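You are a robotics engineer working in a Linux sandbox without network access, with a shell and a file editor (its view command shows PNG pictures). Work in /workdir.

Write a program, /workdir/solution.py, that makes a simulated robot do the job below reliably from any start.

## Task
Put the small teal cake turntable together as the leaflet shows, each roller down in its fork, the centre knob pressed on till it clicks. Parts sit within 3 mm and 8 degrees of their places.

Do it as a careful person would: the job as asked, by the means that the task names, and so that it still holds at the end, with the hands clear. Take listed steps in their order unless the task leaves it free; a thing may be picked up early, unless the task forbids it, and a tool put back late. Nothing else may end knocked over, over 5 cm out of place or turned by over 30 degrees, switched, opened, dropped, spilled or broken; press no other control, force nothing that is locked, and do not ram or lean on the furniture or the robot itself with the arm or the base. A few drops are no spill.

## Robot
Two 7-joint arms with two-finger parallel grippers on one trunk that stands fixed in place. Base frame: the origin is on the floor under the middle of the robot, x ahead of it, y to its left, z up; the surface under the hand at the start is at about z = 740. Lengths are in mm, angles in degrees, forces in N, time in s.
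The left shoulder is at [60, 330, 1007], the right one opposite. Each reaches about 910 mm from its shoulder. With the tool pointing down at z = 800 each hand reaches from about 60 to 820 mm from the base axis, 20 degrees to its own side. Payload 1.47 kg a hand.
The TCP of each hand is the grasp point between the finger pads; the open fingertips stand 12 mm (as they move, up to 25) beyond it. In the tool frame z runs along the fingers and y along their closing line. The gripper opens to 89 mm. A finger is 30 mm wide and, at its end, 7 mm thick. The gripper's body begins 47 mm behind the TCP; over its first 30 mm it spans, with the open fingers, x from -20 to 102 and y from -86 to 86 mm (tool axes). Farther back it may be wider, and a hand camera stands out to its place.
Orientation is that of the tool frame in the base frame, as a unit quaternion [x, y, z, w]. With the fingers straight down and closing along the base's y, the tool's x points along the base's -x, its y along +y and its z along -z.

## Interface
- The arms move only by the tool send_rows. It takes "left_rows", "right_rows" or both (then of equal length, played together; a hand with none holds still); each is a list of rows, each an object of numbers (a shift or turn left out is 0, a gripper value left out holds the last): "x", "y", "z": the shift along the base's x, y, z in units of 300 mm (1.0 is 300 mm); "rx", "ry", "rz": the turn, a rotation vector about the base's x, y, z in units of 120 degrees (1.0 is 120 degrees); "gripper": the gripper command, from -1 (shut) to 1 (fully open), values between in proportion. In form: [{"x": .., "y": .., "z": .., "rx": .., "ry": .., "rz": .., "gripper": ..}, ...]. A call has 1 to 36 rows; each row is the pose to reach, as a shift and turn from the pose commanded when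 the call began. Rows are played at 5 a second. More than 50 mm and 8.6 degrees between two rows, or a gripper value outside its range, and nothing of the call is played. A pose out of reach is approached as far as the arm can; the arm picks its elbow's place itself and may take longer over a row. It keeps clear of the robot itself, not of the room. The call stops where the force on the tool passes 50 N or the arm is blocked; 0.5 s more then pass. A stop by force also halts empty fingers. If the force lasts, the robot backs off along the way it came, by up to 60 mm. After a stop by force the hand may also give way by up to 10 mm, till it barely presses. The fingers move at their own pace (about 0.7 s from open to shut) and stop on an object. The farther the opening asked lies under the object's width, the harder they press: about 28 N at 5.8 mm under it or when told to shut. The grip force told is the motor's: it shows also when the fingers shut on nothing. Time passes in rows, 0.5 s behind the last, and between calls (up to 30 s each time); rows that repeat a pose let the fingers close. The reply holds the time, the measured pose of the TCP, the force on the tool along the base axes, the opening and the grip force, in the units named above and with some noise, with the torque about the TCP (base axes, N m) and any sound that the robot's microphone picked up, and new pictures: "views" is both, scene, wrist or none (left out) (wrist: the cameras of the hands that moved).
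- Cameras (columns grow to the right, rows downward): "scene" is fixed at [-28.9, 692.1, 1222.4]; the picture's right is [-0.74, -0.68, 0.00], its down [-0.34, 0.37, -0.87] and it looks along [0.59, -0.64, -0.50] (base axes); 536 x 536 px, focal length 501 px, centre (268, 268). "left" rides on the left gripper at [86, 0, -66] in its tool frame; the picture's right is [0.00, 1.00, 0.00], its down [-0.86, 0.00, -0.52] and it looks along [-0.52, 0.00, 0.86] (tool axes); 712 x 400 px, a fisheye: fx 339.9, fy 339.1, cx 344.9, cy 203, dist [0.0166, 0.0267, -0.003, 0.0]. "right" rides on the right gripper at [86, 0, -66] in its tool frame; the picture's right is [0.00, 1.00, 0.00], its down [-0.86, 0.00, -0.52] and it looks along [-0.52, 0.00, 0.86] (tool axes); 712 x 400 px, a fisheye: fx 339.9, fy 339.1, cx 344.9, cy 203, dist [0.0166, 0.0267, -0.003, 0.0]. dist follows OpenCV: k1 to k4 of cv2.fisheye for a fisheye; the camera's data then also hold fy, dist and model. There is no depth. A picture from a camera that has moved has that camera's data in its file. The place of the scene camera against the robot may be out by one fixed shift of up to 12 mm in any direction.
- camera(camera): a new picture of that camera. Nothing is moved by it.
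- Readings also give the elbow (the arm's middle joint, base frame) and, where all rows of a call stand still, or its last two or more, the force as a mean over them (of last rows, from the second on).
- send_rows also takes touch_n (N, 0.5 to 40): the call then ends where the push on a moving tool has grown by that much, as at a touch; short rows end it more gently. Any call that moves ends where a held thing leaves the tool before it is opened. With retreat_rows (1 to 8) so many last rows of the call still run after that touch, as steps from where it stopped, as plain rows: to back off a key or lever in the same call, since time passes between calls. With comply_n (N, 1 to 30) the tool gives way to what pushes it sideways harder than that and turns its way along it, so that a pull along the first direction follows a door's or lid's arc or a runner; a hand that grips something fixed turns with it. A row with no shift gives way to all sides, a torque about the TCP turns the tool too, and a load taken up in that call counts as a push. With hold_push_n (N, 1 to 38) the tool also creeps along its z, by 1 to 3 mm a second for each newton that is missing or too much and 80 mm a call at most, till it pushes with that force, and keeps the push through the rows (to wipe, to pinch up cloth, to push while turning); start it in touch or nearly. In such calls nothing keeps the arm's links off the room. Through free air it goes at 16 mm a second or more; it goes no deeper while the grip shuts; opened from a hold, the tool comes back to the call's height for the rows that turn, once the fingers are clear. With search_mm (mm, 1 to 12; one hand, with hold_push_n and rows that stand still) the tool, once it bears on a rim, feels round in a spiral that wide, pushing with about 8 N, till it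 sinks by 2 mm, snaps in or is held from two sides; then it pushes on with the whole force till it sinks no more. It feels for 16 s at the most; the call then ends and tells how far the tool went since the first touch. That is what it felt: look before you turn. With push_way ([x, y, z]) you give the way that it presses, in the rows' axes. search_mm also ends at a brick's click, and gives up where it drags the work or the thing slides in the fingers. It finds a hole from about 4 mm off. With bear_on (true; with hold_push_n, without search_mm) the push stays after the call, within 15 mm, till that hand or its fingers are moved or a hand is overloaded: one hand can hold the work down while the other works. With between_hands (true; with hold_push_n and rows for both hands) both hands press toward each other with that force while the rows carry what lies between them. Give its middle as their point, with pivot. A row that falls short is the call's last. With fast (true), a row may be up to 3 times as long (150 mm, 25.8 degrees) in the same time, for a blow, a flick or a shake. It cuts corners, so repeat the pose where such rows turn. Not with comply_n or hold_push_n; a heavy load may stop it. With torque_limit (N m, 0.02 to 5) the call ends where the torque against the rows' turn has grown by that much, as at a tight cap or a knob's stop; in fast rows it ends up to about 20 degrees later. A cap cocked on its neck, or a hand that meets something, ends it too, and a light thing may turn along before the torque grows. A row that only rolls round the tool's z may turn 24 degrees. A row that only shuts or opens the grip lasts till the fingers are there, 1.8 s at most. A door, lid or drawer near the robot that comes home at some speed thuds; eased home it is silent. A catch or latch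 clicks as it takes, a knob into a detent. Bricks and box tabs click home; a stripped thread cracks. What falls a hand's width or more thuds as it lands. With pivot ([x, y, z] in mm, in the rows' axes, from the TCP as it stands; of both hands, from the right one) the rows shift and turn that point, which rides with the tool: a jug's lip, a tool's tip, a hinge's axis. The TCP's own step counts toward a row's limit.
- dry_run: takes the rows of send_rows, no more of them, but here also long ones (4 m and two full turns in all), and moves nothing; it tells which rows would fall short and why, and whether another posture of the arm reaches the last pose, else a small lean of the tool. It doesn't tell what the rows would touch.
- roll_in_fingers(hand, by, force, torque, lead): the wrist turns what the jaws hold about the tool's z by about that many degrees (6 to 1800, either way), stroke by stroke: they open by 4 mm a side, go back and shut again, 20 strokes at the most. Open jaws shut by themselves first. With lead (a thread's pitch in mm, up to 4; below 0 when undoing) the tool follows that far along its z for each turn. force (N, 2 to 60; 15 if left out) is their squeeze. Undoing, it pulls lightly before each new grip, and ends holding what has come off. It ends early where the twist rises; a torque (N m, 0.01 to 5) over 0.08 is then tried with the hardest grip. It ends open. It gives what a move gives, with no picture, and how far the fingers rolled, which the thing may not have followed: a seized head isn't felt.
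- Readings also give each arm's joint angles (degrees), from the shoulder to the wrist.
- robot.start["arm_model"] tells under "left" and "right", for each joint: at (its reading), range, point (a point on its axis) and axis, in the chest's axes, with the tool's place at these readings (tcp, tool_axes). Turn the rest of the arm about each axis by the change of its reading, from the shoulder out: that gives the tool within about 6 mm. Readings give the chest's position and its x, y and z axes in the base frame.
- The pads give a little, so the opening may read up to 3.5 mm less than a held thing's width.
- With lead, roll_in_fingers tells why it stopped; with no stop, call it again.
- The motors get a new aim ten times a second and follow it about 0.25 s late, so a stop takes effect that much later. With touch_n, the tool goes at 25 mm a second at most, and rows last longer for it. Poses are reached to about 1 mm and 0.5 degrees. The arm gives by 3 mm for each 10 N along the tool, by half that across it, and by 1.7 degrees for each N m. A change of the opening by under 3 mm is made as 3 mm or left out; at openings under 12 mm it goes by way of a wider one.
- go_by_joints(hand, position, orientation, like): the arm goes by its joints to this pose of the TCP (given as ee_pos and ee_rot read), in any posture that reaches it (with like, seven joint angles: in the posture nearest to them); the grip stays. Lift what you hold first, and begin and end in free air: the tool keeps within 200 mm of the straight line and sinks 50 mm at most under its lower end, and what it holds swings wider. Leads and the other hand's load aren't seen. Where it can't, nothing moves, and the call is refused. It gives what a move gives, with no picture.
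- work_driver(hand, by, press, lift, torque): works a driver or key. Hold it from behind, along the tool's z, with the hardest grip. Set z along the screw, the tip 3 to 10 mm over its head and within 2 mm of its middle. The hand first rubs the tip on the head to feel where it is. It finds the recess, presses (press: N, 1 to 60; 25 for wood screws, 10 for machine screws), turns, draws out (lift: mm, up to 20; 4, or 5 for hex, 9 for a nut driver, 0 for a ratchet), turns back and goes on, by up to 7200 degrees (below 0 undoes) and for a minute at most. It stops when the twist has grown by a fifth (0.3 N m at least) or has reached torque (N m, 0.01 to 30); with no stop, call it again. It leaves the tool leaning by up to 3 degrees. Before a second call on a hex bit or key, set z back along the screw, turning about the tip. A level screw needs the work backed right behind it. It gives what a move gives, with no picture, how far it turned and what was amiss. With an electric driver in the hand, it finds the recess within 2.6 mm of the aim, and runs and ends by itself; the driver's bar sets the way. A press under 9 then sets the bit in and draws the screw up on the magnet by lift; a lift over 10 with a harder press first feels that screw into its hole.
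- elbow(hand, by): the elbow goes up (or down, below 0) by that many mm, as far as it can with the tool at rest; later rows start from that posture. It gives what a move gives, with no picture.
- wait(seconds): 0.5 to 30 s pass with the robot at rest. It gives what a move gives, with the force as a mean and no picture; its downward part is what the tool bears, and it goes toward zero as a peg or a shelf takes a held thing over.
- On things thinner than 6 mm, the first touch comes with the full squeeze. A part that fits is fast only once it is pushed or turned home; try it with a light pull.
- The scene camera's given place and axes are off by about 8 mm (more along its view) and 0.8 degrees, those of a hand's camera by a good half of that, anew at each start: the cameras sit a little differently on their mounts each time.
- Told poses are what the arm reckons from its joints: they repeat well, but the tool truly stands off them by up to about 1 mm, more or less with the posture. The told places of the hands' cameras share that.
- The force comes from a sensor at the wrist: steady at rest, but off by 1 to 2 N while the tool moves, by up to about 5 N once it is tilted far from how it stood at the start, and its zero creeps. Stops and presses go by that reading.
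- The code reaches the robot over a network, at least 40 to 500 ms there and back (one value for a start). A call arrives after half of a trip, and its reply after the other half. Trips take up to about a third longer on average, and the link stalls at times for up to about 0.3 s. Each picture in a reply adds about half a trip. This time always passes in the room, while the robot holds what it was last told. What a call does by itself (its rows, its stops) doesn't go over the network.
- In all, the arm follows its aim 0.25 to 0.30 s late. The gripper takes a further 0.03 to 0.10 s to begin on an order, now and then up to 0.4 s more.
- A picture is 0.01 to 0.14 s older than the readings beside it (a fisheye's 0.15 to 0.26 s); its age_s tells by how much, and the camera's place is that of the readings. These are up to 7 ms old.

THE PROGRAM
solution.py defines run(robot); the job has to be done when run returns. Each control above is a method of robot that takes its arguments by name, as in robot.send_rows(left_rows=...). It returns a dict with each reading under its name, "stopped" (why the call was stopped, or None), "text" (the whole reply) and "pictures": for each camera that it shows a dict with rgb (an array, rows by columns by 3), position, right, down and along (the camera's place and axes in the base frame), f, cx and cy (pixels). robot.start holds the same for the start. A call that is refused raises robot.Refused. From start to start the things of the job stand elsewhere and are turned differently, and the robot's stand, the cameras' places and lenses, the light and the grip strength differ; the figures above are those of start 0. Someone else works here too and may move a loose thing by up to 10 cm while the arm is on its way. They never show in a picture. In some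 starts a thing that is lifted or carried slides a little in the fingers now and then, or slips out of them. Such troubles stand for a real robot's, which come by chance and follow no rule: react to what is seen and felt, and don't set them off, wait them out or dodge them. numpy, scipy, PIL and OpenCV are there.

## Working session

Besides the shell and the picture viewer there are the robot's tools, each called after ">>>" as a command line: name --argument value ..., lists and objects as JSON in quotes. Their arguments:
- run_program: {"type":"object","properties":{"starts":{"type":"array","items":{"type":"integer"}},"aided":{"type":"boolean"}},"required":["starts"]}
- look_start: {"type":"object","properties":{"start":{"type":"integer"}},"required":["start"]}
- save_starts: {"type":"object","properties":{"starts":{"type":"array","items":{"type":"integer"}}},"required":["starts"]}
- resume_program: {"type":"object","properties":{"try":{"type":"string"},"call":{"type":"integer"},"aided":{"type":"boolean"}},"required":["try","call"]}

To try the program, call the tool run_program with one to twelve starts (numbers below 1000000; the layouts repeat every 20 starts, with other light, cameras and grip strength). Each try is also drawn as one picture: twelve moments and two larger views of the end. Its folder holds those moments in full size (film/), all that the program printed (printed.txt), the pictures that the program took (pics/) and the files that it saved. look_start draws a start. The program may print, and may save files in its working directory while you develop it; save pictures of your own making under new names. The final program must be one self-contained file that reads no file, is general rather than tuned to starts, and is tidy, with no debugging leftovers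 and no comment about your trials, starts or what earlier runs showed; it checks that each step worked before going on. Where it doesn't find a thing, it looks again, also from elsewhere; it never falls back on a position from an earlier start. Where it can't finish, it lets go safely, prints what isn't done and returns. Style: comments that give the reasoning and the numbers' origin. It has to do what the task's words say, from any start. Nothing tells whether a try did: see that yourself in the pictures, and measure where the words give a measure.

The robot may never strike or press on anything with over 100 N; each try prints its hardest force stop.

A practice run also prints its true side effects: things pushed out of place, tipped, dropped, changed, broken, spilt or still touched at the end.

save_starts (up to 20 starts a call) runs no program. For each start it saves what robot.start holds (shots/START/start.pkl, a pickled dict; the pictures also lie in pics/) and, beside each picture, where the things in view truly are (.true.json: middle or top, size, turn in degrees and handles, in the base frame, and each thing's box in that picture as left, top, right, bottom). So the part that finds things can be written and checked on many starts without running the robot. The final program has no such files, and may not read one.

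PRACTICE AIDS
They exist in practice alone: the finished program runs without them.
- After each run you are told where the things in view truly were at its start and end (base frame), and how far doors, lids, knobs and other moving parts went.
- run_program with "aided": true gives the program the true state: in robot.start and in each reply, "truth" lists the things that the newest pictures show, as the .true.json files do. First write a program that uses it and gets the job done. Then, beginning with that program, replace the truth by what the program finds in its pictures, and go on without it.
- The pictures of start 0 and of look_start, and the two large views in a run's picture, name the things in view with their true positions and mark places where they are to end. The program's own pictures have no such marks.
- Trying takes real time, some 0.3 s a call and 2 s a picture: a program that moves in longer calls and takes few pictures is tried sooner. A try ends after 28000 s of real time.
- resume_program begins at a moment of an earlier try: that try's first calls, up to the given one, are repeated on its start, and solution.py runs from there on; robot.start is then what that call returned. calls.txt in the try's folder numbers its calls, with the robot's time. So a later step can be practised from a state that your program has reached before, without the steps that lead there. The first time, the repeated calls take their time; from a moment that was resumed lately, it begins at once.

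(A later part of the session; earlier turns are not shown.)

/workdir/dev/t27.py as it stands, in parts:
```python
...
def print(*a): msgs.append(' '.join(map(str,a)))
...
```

View /workdir/dev/cages.png

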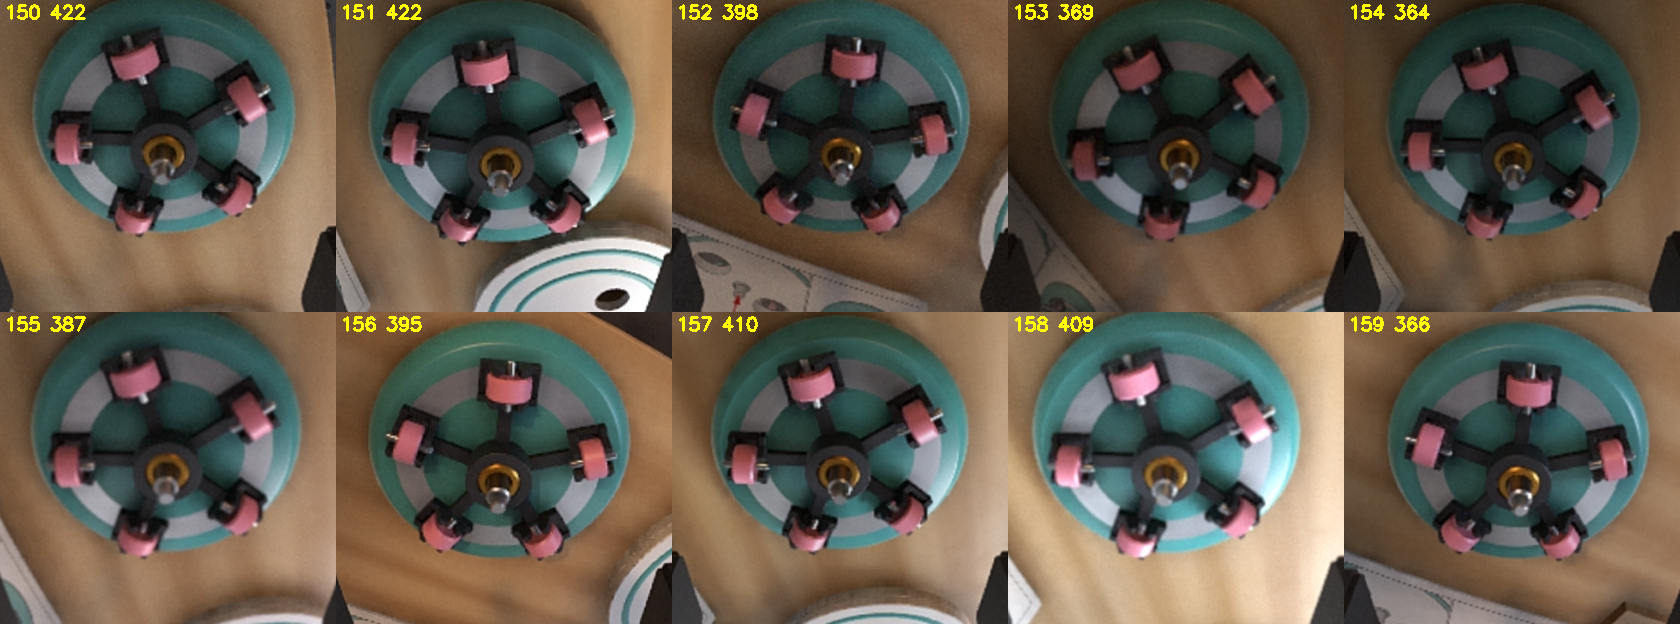

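View /workdir/runs/038_start157/film.png

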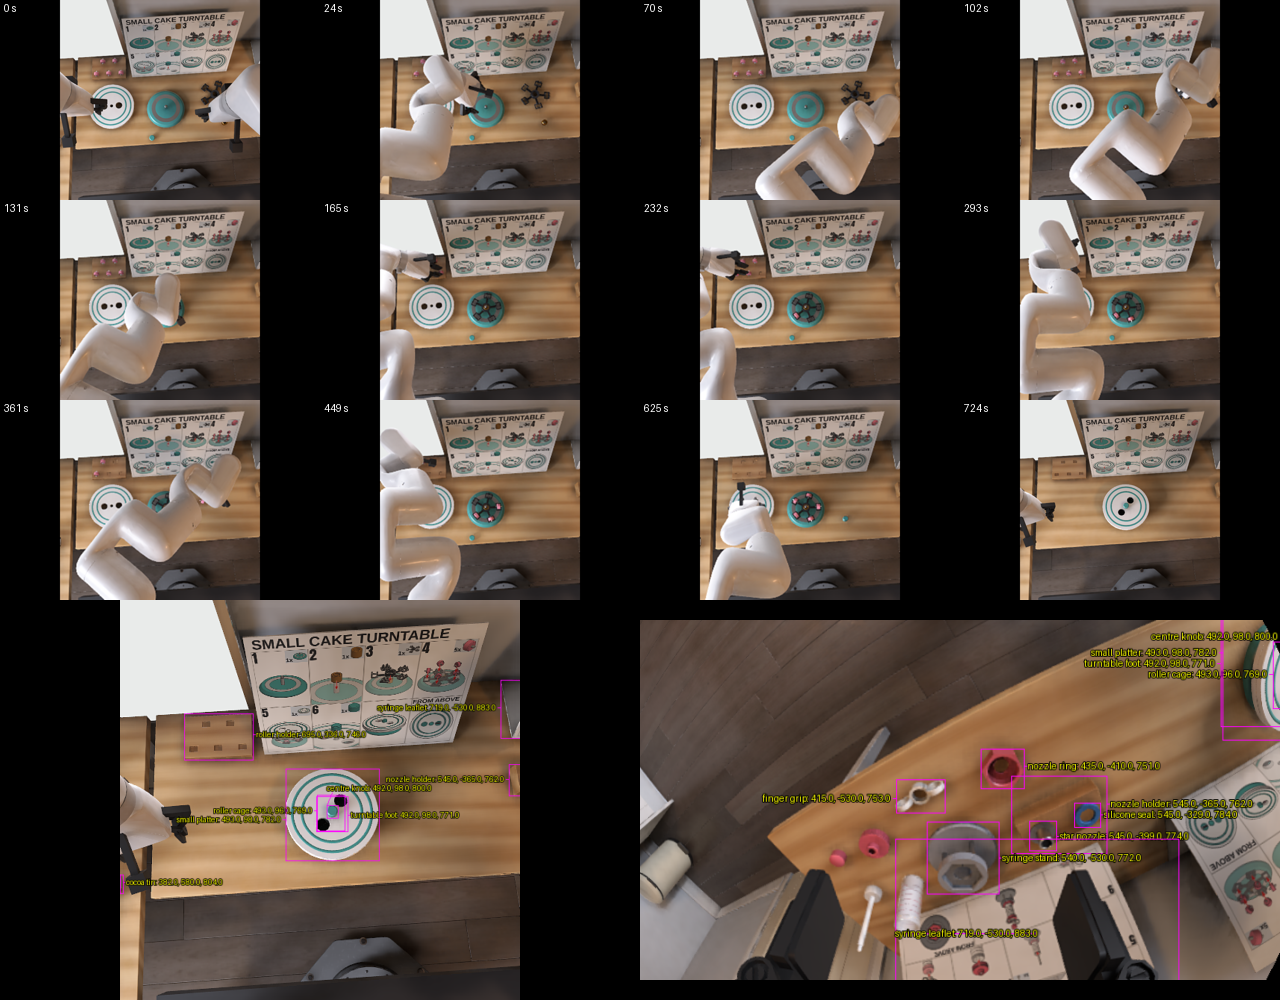

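>>> run_program --starts '[1260,1261,1262,1263,1264,1265,1266,1267,1268,1269]'

```text
start 1260: the program ran to its end; ended at 739 s after 435 calls; force stops 0; side effects: none; picture: runs/039_start1260/film.png
truly, at the start (base frame, mm): turntable foot middle [503.0, 128.0, 771.0], turned -84.0 degrees; bronze bush middle [404.0, 7.0, 749.0], turned -75.0 degrees; roller cage middle [487.0, -100.0, 749.0], turned -1.0 degrees; turntable roller middle [623.0, 407.0, 759.0], turned -90.0 degrees; turntable roller middle [623.0, 353.0, 759.0], turned -90.0 degrees; turntable roller middle [622.0, 299.0, 759.0], turned -90.0 degrees; turntable roller middle [681.0, 379.0, 759.0], turned -90.0 degrees; turntable roller middle [680.0, 325.0, 759.0], turned -90.0 degrees; small platter middle [457.0, 342.0, 749.0], turned 100.0 degrees; centre knob middle [485.0, 5.0, 747.0], turned 159.0 degrees; cocoa tin middle [382.0, 580.0, 804.0], turned -90.0 degrees; turntable leaflet middle [719.0, 25.0, 883.0], turned -90.0 degrees; roller holder middle [652.0, 353.0, 746.0], turned -90.0 degrees; choc spread jar middle [622.0, 630.0, 796.0], turned -90.0 degrees; birthday candle middle [446.0, 728.0, 788.0], turned -90.0 degrees; cake pillar middle [498.0, 742.0, 798.0], turned -90.0 degrees
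truly, at the end (base frame, mm): turntable foot middle [504.0, 128.0, 771.0], turned -84.0 degrees; roller cage middle [503.0, 129.0, 769.0], turned 128.0 degrees; turntable roller middle [472.0, 169.0, 771.0], turned -140.0 degrees; small platter middle [503.0, 128.0, 782.0], turned 140.0 degrees; centre knob middle [504.0, 128.0, 800.0], turned 179.0 degrees; cocoa tin middle [382.0, 580.0, 804.0], turned -90.0 degrees; roller holder middle [651.0, 353.0, 746.0], turned -90.0 degrees; nozzle ring middle [435.0, -410.0, 751.0], turned -90.0 degrees; finger grip middle [415.0, -530.0, 753.0], turned -90.0 degrees; choc spread jar middle [622.0, 630.0, 796.0], turned -90.0 degrees; star nozzle middle [545.0, -399.0, 774.0], turned -90.0 degrees; silicone seal middle [545.0, -329.0, 784.0], turned -90.0 degrees; nozzle holder middle [545.0, -365.0, 762.0], turned -90.0 degrees; syringe stand middle [540.0, -530.0, 772.0], turned -90.0 degrees; cake pillar middle [498.0, 742.0, 798.0], turned -90.0 degrees; cake pillar middle [498.0, 794.0, 798.0], turned -90.0 degrees
The turntable is together.

start 1261: the program ran to its end; ended at 753 s after 411 calls; force stops 0; side effects: none; picture: runs/039_start1261/film.png
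truly, at the start (base frame, mm): turntable foot middle [590.0, 142.0, 771.0], turned -88.0 degrees; bronze bush middle [495.0, 8.0, 749.0], turned 121.0 degrees; roller cage middle [596.0, -162.0, 749.0], turned -84.0 degrees; turntable roller middle [703.0, 399.0, 759.0], turned -88.0 degrees; turntable roller middle [705.0, 345.0, 759.0], turned -88.0 degrees; turntable roller middle [707.0, 291.0, 759.0], turned -88.0 degrees; turntable roller middle [762.0, 374.0, 759.0], turned -88.0 degrees; turntable roller middle [764.0, 320.0, 759.0], turned -88.0 degrees; small platter middle [556.0, 357.0, 749.0], turned 174.0 degrees; centre knob middle [441.0, -78.0, 747.0], turned -137.0 degrees; cocoa tin middle [432.0, 580.0, 804.0], turned -90.0 degrees; turntable leaflet middle [769.0, 25.0, 883.0], turned -90.0 degrees; roller holder middle [734.0, 347.0, 746.0], turned -88.0 degrees; choc spread jar middle [672.0, 630.0, 796.0], turned -90.0 degrees; birthday candle middle [496.0, 728.0, 788.0], turned -90.0 degrees; silicone seal middle [595.0, -329.0, 784.0], turned -90.0 degrees
truly, at the end (base frame, mm): turntable foot middle [590.0, 142.0, 771.0], turned -88.0 degrees; roller cage middle [590.0, 144.0, 769.0], turned 56.0 degrees; turntable roller middle [558.0, 184.0, 771.0], turned -140.0 degrees; small platter middle [590.0, 142.0, 782.0], turned 140.0 degrees; centre knob middle [590.0, 142.0, 800.0], turned -107.0 degrees; cocoa tin middle [432.0, 580.0, 804.0], turned -90.0 degrees; nozzle ring middle [485.0, -410.0, 751.0], turned -90.0 degrees; finger grip middle [465.0, -530.0, 753.0], turned -90.0 degrees; roller holder middle [734.0, 347.0, 746.0], turned -88.0 degrees; star nozzle middle [595.0, -399.0, 774.0], turned -90.0 degrees; silicone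 seal middle [595.0, -329.0, 784.0], turned -90.0 degrees; nozzle holder middle [595.0, -365.0, 762.0], turned -90.0 degrees; syringe stand middle [590.0, -530.0, 772.0], turned -90.0 degrees
The turntable is together.

start 1262: the program ran to its end; ended at 651 s after 407 calls; force stops 0; side effects: none; picture: runs/039_start1262/film.png
truly, at the start (base frame, mm): turntable foot middle [521.0, 57.0, 771.0], turned -92.0 degrees; bronze bush middle [584.0, 183.0, 749.0], turned 178.0 degrees; roller cage middle [514.0, -189.0, 749.0], turned 21.0 degrees; turntable roller middle [656.0, 403.0, 759.0], turned -90.0 degrees; turntable roller middle [656.0, 349.0, 759.0], turned -90.0 degrees; turntable roller middle [656.0, 295.0, 759.0], turned -90.0 degrees; turntable roller middle [714.0, 376.0, 759.0], turned -90.0 degrees; turntable roller middle [714.0, 322.0, 759.0], turned -90.0 degrees; small platter middle [497.0, 362.0, 749.0], turned -162.0 degrees; centre knob middle [405.0, 64.0, 747.0], turned -53.0 degrees; cocoa tin middle [382.0, 580.0, 804.0], turned -90.0 degrees; turntable leaflet middle [699.0, -23.0, 883.0], turned -90.0 degrees; roller holder middle [685.0, 350.0, 746.0], turned -90.0 degrees; choc spread jar middle [622.0, 630.0, 796.0], turned -90.0 degrees
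truly, at the end (base frame, mm): turntable foot middle [521.0, 57.0, 771.0], turned -92.0 degrees; roller cage middle [520.0, 58.0, 769.0], turned 127.0 degrees; turntable roller middle [490.0, 98.0, 771.0], turned -142.0 degrees; small platter middle [521.0, 57.0, 782.0], turned 129.0 degrees; centre knob middle [521.0, 57.0, 800.0], turned -43.0 degrees; cocoa tin middle [382.0, 580.0, 804.0], turned -90.0 degrees; nozzle ring middle [435.0, -410.0, 751.0], turned -90.0 degrees; finger grip middle [415.0, -530.0, 753.0], turned -90.0 degrees; roller holder middle [685.0, 350.0, 746.0], turned -90.0 degrees; star nozzle middle [545.0, -399.0, 774.0], turned -90.0 degrees; silicone seal middle [545.0, -329.0, 784.0], turned -90.0 degrees; nozzle holder middle [545.0, -365.0, 762.0], turned -90.0 degrees; syringe stand middle [540.0, -530.0, 772.0], turned -90.0 degrees; syringe leaflet middle [719.0, -530.0, 883.0], turned -90.0 degrees
Trying again: the platter has slipped out
The turntable is together.

start 1263: the program ran to its end; ended at 740 s after 460 calls; force stops 0; side effects: none; picture: runs/039_start1263/film.png
truly, at the start (base frame, mm): turntable foot middle [470.0, 165.0, 771.0], turned -86.0 degrees; bronze bush middle [338.0, 193.0, 749.0], turned 83.0 degrees; roller cage middle [445.0, -39.0, 749.0], turned 164.0 degrees; turntable roller middle [603.0, 469.0, 759.0], turned -87.0 degrees; turntable roller middle [606.0, 415.0, 759.0], turned -87.0 degrees; turntable roller middle [610.0, 361.0, 759.0], turned -87.0 degrees; turntable roller middle [663.0, 445.0, 759.0], turned -87.0 degrees; turntable roller middle [666.0, 391.0, 759.0], turned -87.0 degrees; small platter middle [465.0, 468.0, 749.0], turned -86.0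 degrees; centre knob middle [362.0, 337.0, 747.0], turned -147.0 degrees; turntable leaflet middle [668.0, 112.0, 883.0], turned -90.0 degrees; cocoa tin middle [332.0, 680.0, 804.0], turned -90.0 degrees; silicone seal middle [495.0, -229.0, 784.0], turned -90.0 degrees; nozzle holder middle [495.0, -265.0, 762.0], turned -90.0 degrees; star nozzle middle [495.0, -299.0, 774.0], turned -90.0 degrees; choc spread jar middle [572.0, 730.0, 796.0], turned -90.0 degrees
truly, at the end (base frame, mm): turntable foot middle [504.0, 208.0, 771.0], turned -87.0 degrees; roller cage middle [504.0, 207.0, 769.0], turned -89.0 degrees; turntable roller middle [472.0, 251.0, 771.0], turned -141.0 degrees; small platter middle [503.0, 207.0, 782.0], turned 149.0 degrees; centre knob middle [504.0, 208.0, 800.0], turned -168.0 degrees; roller holder middle [635.0, 417.0, 746.0], turned -87.0 degrees; finger grip middle [365.0, -430.0, 753.0], turned -90.0 degrees; cocoa tin middle [332.0, 680.0, 804.0], turned -90.0 degrees; nozzle ring middle [385.0, -310.0, 751.0], turned -90.0 degrees; syringe stand middle [490.0, -430.0, 772.0], turned -90.0 degrees; star nozzle middle [495.0, -299.0, 774.0], turned -90.0 degrees; silicone seal middle [495.0, -229.0, 784.0], turned -90.0 degrees; nozzle holder middle [495.0, -265.0, 762.0], turned -90.0 degrees; turntable leaflet middle [668.0, 112.0, 883.0], turned -90.0 degrees; syringe leaflet middle [669.0, -430.0, 883.0], turned -90.0 degrees; choc spread jar middle [572.0, 730.0, 796.0], turned -90.0 degrees
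Looking again: the pictures of the foot do not agree
The turntable is together.

start 1264: the program ran to its end; ended at 669 s after 431 calls; force stops 0; side effects: none; picture: runs/039_start1264/film.png
truly, at the start (base frame, mm): turntable foot middle [491.0, 112.0, 771.0], turned -86.0 degrees; bronze bush middle [608.0, 5.0, 749.0], turned 25.0 degrees; roller cage middle [481.0, -134.0, 749.0], turned -26.0 degrees; turntable roller middle [664.0, 396.0, 759.0], turned -95.0 degrees; turntable roller middle [660.0, 342.0, 759.0], turned -95.0 degrees; turntable roller middle [655.0, 288.0, 759.0], turned -95.0 degrees; turntable roller middle [720.0, 364.0, 759.0], turned -95.0 degrees; turntable roller middle [715.0, 310.0, 759.0], turned -95.0 degrees; small platter middle [512.0, 344.0, 749.0], turned -92.0 degrees; centre knob middle [374.0, 13.0, 747.0], turned -161.0 degrees; turntable leaflet middle [719.0, 25.0, 883.0], turned -90.0 degrees; cocoa tin middle [382.0, 580.0, 804.0], turned -90.0 degrees; silicone seal middle [545.0, -329.0, 784.0], turned -90.0 degrees
truly, at the end (base frame, mm): turntable foot middle [491.0, 112.0, 771.0], turned -86.0 degrees; roller cage middle [491.0, 110.0, 769.0], turned -89.0 degrees; turntable roller middle [522.0, 154.0, 771.0], turned -35.0 degrees; small platter middle [491.0, 112.0, 782.0], turned -160.0 degrees; centre knob middle [491.0, 112.0, 800.0], turned -140.0 degrees; cocoa tin middle [382.0, 580.0, 804.0], turned -90.0 degrees; nozzle ring middle [435.0, -410.0, 751.0], turned -90.0 degrees; finger grip middle [415.0, -530.0, 753.0], turned -90.0 degrees; choc spread jar middle [622.0, 630.0, 796.0], turned -90.0 degrees; roller holder middle [689.0, 340.0, 746.0], turned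 -95.0 degrees; star nozzle middle [545.0, -399.0, 774.0], turned -90.0 degrees; silicone seal middle [545.0, -329.0, 784.0], turned -90.0 degrees; nozzle holder middle [545.0, -365.0, 762.0], turned -90.0 degrees; syringe stand middle [540.0, -530.0, 772.0], turned -90.0 degrees
Trying again: stopped in row 11 (left hand): the held thing left the tool; the commanded pose is now the measured one
The turntable is together.

start 1265: the program ran to its end; ended at 746 s after 440 calls; force stops 0; side effects: none; picture: runs/039_start1265/film.png
truly, at the start (base frame, mm): turntable foot middle [443.0, 153.0, 771.0], turned -90.0 degrees; bronze bush middle [293.0, -45.0, 749.0], turned -16.0 degrees; roller cage middle [421.0, -102.0, 749.0], turned 56.0 degrees; turntable roller middle [548.0, 473.0, 759.0], turned -85.0 degrees; turntable roller middle [553.0, 419.0, 759.0], turned -85.0 degrees; turntable roller middle [557.0, 365.0, 759.0], turned -85.0 degrees; turntable roller middle [608.0, 451.0, 759.0], turned -85.0 degrees; turntable roller middle [613.0, 397.0, 759.0], turned -85.0 degrees; small platter middle [393.0, 382.0, 749.0], turned -172.0 degrees; centre knob middle [311.0, 140.0, 747.0], turned -154.0 degrees; turntable leaflet middle [619.0, 75.0, 883.0], turned -90.0 degrees; cocoa tin middle [282.0, 630.0, 804.0], turned -90.0 degrees; roller holder middle [581.0, 423.0, 746.0], turned -85.0 degrees; choc spread jar middle [522.0, 680.0, 796.0], turned -90.0 degrees; silicone seal middle [445.0, -279.0, 784.0], turned -90.0 degrees; cake pillar middle [398.0, 792.0, 798.0], turned -90.0 degrees
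truly, at the end (base frame, mm): turntable foot middle [444.0, 152.0, 771.0], turned -90.0 degrees; roller cage middle [443.0, 153.0, 770.0], turned 128.0 degrees; turntable roller middle [412.0, 193.0, 771.0], turned -141.0 degrees; small platter middle [443.0, 152.0, 782.0], turned 140.0 degrees; centre knob middle [444.0, 152.0, 800.0], turned -133.0 degrees; roller holder middle [581.0, 422.0, 746.0], turned -85.0 degrees; cocoa tin middle [282.0, 630.0, 804.0], turned -90.0 degrees; finger grip middle [315.0, -480.0, 753.0], turned -90.0 degrees; star nozzle middle [445.0, -349.0, 774.0], turned -90.0 degrees; nozzle ring middle [335.0, -360.0, 751.0], turned -90.0 degrees; syringe stand middle [440.0, -480.0, 772.0], turned -90.0 degrees; silicone seal middle [445.0, -279.0, 784.0], turned -90.0 degrees; nozzle holder middle [445.0, -315.0, 762.0], turned -90.0 degrees; choc spread jar middle [522.0, 680.0, 796.0], turned -90.0 degrees; syringe leaflet middle [619.0, -480.0, 883.0], turned -90.0 degrees; turntable leaflet middle [619.0, 75.0, 883.0], turned -90.0 degrees
The turntable is together.

start 1266: the program ran to its end; ended at 836 s after 455 calls; force stops 0; side effects: none; picture: runs/039_start1266/film.png
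truly, at the start (base frame, mm): turntable foot middle [469.0, 117.0, 771.0], turned -84.0 degrees; bronze bush middle [489.0, 2.0, 749.0], turned 95.0 degrees; roller cage middle [440.0, -104.0, 749.0], turned -97.0 degrees; turntable roller middle [610.0, 454.0, 759.0], turned -105.0 degrees; turntable roller middle [596.0, 402.0, 759.0], turned -105.0 degrees; turntable roller middle [582.0, 350.0, 759.0], turned -105.0 degrees; turntable roller middle [659.0, 413.0, 759.0], turned -105.0 degrees; turntable roller middle [645.0, 361.0, 759.0], turned -105.0 degrees; small platter middle [418.0, 364.0, 749.0], turned -89.0 degrees; centre knob middle [340.0, 145.0, 747.0], turned -155.0 degrees; turntable leaflet middle [658.0, 23.0, 883.0], turned -87.0 degrees; cocoa tin middle [332.0, 630.0, 804.0], turned -90.0 degrees; silicone seal middle [495.0, -279.0, 784.0], turned -90.0 degrees; roller holder middle [624.0, 395.0, 746.0], turned -105.0 degrees; nozzle holder middle [495.0, -315.0, 762.0], turned -90.0 degrees
truly, at the end (base frame, mm): turntable foot middle [469.0, 117.0, 771.0], turned -84.0 degrees; roller cage middle [466.0, 117.0, 769.0], turned -161.0 degrees; small platter middle [468.0, 117.0, 782.0], turned 19.0 degrees; centre knob middle [469.0, 117.0, 800.0], turned -149.0 degrees; cocoa tin middle [332.0, 630.0, 804.0], turned -90.0 degrees; roller holder middle [624.0, 395.0, 746.0], turned -105.0 degrees; finger grip middle [365.0, -480.0, 753.0], turned -90.0 degrees; nozzle ring middle [385.0, -360.0, 751.0], turned -90.0 degrees; star nozzle middle [495.0, -349.0, 774.0], turned -90.0 degrees; syringe stand middle [490.0, -480.0, 772.0], turned -90.0 degrees; silicone seal middle [495.0, -279.0, 784.0], turned -90.0 degrees; choc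 spread jar middle [572.0, 680.0, 796.0], turned -90.0 degrees; nozzle holder middle [495.0, -315.0, 762.0], turned -90.0 degrees; syringe leaflet middle [669.0, -480.0, 883.0], turned -90.0 degrees
Trying again: stopped in row 17 (left hand): the held thing left the tool; the commanded pose is now the measured one
Trying again: the knob is no longer there
The turntable is together.

start 1267: the program ran to its end; ended at 684 s after 425 calls; force stops 0; side effects: none; picture: runs/039_start1267/film.png
truly, at the start (base frame, mm): turntable foot middle [456.0, 68.0, 771.0], turned -98.0 degrees; bronze bush middle [377.0, -72.0, 749.0], turned 1.0 degrees; roller cage middle [453.0, -190.0, 749.0], turned 130.0 degrees; turntable roller middle [602.0, 412.0, 759.0], turned -93.0 degrees; turntable roller middle [599.0, 358.0, 759.0], turned -93.0 degrees; turntable roller middle [597.0, 304.0, 759.0], turned -93.0 degrees; turntable roller middle [658.0, 382.0, 759.0], turned -93.0 degrees; turntable roller middle [656.0, 328.0, 759.0], turned -93.0 degrees; small platter middle [450.0, 341.0, 749.0], turned 82.0 degrees; centre knob middle [484.0, -50.0, 747.0], turned -80.0 degrees; cocoa tin middle [332.0, 580.0, 804.0], turned -90.0 degrees; turntable leaflet middle [641.0, -10.0, 883.0], turned -89.0 degrees; choc spread jar middle [572.0, 630.0, 796.0], turned -90.0 degrees; roller holder middle [628.0, 358.0, 746.0], turned -93.0 degrees; birthday candle middle [396.0, 728.0, 788.0], turned -90.0 degrees; cake pillar middle [448.0, 742.0, 798.0], turned -90.0 degrees
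truly, at the end (base frame, mm): turntable foot middle [456.0, 68.0, 771.0], turned -98.0 degrees; roller cage middle [457.0, 69.0, 769.0], turned 54.0 degrees; turntable roller middle [425.0, 110.0, 771.0], turned 35.0 degrees; small platter middle [456.0, 68.0, 782.0], turned 130.0 degrees; centre knob middle [456.0, 68.0, 800.0], turned -70.0 degrees; cocoa tin middle [332.0, 580.0, 804.0], turned -90.0 degrees; roller holder middle [628.0, 358.0, 746.0], turned -93.0 degrees; nozzle ring middle [385.0, -410.0, 751.0], turned -90.0 degrees; choc spread jar middle [572.0, 630.0, 796.0], turned -90.0 degrees; finger grip middle [365.0, -530.0, 753.0], turned -90.0 degrees; star nozzle middle [495.0, -399.0, 774.0], turned -90.0 degrees; silicone seal middle [495.0, -329.0, 784.0], turned -90.0 degrees; nozzle holder middle [495.0, -365.0, 762.0], turned -90.0 degrees; syringe stand middle [490.0, -530.0, 772.0], turned -90.0 degrees; syringe leaflet middle [669.0, -530.0, 883.0], turned -90.0 degrees
The turntable is together.

start 1268: the program ran to its end; ended at 668 s after 406 calls; force stops 0; side effects: none; picture: runs/039_start1268/film.png
truly, at the start (base frame, mm): turntable foot middle [504.0, 123.0, 771.0], turned -4.0 degrees; bronze bush middle [411.0, 3.0, 749.0], turned -55.0 degrees; roller cage middle [534.0, -50.0, 749.0], turned 83.0 degrees; turntable roller middle [621.0, 404.0, 759.0], turned -77.0 degrees; turntable roller middle [633.0, 352.0, 759.0], turned -77.0 degrees; turntable roller middle [645.0, 299.0, 759.0], turned -77.0 degrees; turntable roller middle [683.0, 391.0, 759.0], turned -77.0 degrees; turntable roller middle [696.0, 339.0, 759.0], turned -77.0 degrees; small platter middle [448.0, 354.0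, 749.0], turned 64.0 degrees; centre knob middle [391.0, -84.0, 747.0], turned -18.0 degrees; cocoa tin middle [382.0, 580.0, 804.0], turned -90.0 degrees; choc spread jar middle [622.0, 630.0, 796.0], turned -90.0 degrees; birthday candle middle [446.0, 728.0, 788.0], turned -90.0 degrees; cake pillar middle [498.0, 742.0, 798.0], turned -90.0 degrees; birthday candle middle [446.0, 774.0, 788.0], turned -90.0 degrees; turntable leaflet middle [719.0, 25.0, 883.0], turned -90.0 degrees
truly, at the end (base frame, mm): turntable foot middle [505.0, 123.0, 771.0], turned -4.0 degrees; roller cage middle [506.0, 124.0, 769.0], turned 55.0 degrees; turntable roller middle [474.0, 164.0, 771.0], turned 35.0 degrees; small platter middle [505.0, 122.0, 782.0], turned -40.0 degrees; centre knob middle [505.0, 123.0, 800.0], turned 2.0 degrees; cocoa tin middle [382.0, 580.0, 804.0], turned -90.0 degrees; nozzle ring middle [435.0, -410.0, 751.0], turned -90.0 degrees; roller holder middle [661.0, 359.0, 746.0], turned -77.0 degrees; finger grip middle [415.0, -530.0, 753.0], turned -90.0 degrees; choc spread jar middle [622.0, 630.0, 796.0], turned -90.0 degrees; star nozzle middle [545.0, -399.0, 774.0], turned -90.0 degrees; silicone seal middle [545.0, -329.0, 784.0], turned -90.0 degrees; nozzle holder middle [545.0, -365.0, 762.0], turned -90.0 degrees; syringe stand middle [540.0, -530.0, 772.0], turned -90.0 degrees; syringe leaflet middle [719.0, -530.0, 883.0], turned -90.0 degrees
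The turntable is together.

start 1269: the program ran to its end; ended at 691 s after 413 calls; force stops 0; side effects: none; picture: runs/039_start1269/film.png
truly, at the start (base frame, mm): turntable foot middle [389.0, 43.0, 771.0], turned -180.0 degrees; bronze bush middle [273.0, 1.0, 749.0], turned -29.0 degrees; roller cage middle [377.0, -143.0, 749.0], turned 122.0 degrees; turntable roller middle [551.0, 410.0, 759.0], turned -88.0 degrees; turntable roller middle [553.0, 356.0, 759.0], turned -88.0 degrees; turntable roller middle [555.0, 302.0, 759.0], turned -88.0 degrees; turntable roller middle [610.0, 384.0, 759.0], turned -88.0 degrees; turntable roller middle [612.0, 330.0, 759.0], turned -88.0 degrees; small platter middle [391.0, 289.0, 749.0], turned -95.0 degrees; centre knob middle [503.0, -13.0, 747.0], turned -151.0 degrees; turntable leaflet middle [612.0, 9.0, 883.0], turned -91.0 degrees; silicone seal middle [445.0, -329.0, 784.0], turned -90.0 degrees; cocoa tin middle [282.0, 580.0, 804.0], turned -90.0 degrees; roller holder middle [582.0, 357.0, 746.0], turned -88.0 degrees; nozzle holder middle [445.0, -365.0, 762.0], turned -90.0 degrees; star nozzle middle [445.0, -399.0, 774.0], turned -90.0 degrees
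truly, at the end (base frame, mm): turntable foot middle [389.0, 43.0, 771.0], turned -180.0 degrees; roller cage middle [391.0, 45.0, 769.0], turned 55.0 degrees; turntable roller middle [358.0, 85.0, 771.0], turned 35.0 degrees; small platter middle [389.0, 43.0, 782.0], turned -50.0 degrees; centre knob middle [389.0, 43.0, 800.0], turned -150.0 degrees; cocoa tin middle [282.0, 580.0, 804.0], turned -90.0 degrees; roller holder middle [582.0, 357.0, 746.0], turned -88.0 degrees; choc spread jar middle [522.0, 630.0, 796.0], turned -90.0 degrees; star nozzle middle [445.0, -399.0, 774.0], turned -90.0 degrees; nozzle ring middle [335.0, -410.0, 751.0], turned -90.0 degrees; silicone seal middle [445.0, -329.0, 784.0], turned -90.0 degrees; finger grip middle [315.0, -530.0, 753.0], turned -90.0 degrees; nozzle holder middle [445.0, -365.0, 762.0], turned -90.0 degrees; syringe stand middle [440.0, -530.0, 772.0], turned -90.0 degrees; syringe leaflet middle [619.0, -530.0, 883.0], turned -90.0 degrees
The turntable is together.
```

```bash
cd /workdir && python3 - <<'E'
import numpy as np
# cage middle minus foot middle, and the cage's listed turn, at the end of the 30 tries
d=np.array([(0,1,130),(1,2,54),(0,1,127),(0,0,-88),(1,1,55),(1,-1,-18),(-1,0,-159),(-2,0,-161),(0,0,55),(1,1,56),
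(-2,1,126),(0,-1,-88),(2,0,-18),(0,-2,-90),(1,1,55),(-2,0,-161),(-1,-1,-161),(1,-2,-90),(-1,0,-161),(2,1,56),
(-1,1,128),(0,2,56),(-1,1,127),(0,-1,-89),(0,-2,-89),(-1,1,128),(-3,0,-161),(1,1,54),(1,1,55),(2,2,55)],float)
u=np.column_stack([np.cos(np.radians(d[:,2])),np.sin(np.radians(d[:,2]))])
a=(d[:,:2]*u).sum(1).mean(); rest=np.linalg.norm(d[:,:2]-a*u,axis=1)
print('offset along the cage\'s own x: %.2f mm; rest mean %.2f max %.2f'%(a,rest.mean(),rest.max()))
print('box centre of a five-armed shape: %.2f mm'%((63.5-(63.5*np.cos(np.radians(36))+15*np.sin(np.radians(36))))/2))
E
```

```text
offset along the cage's own x: 1.47 mm; rest mean 0.74 max 1.68
box centre of a five-armed shape: 1.66 mm
```

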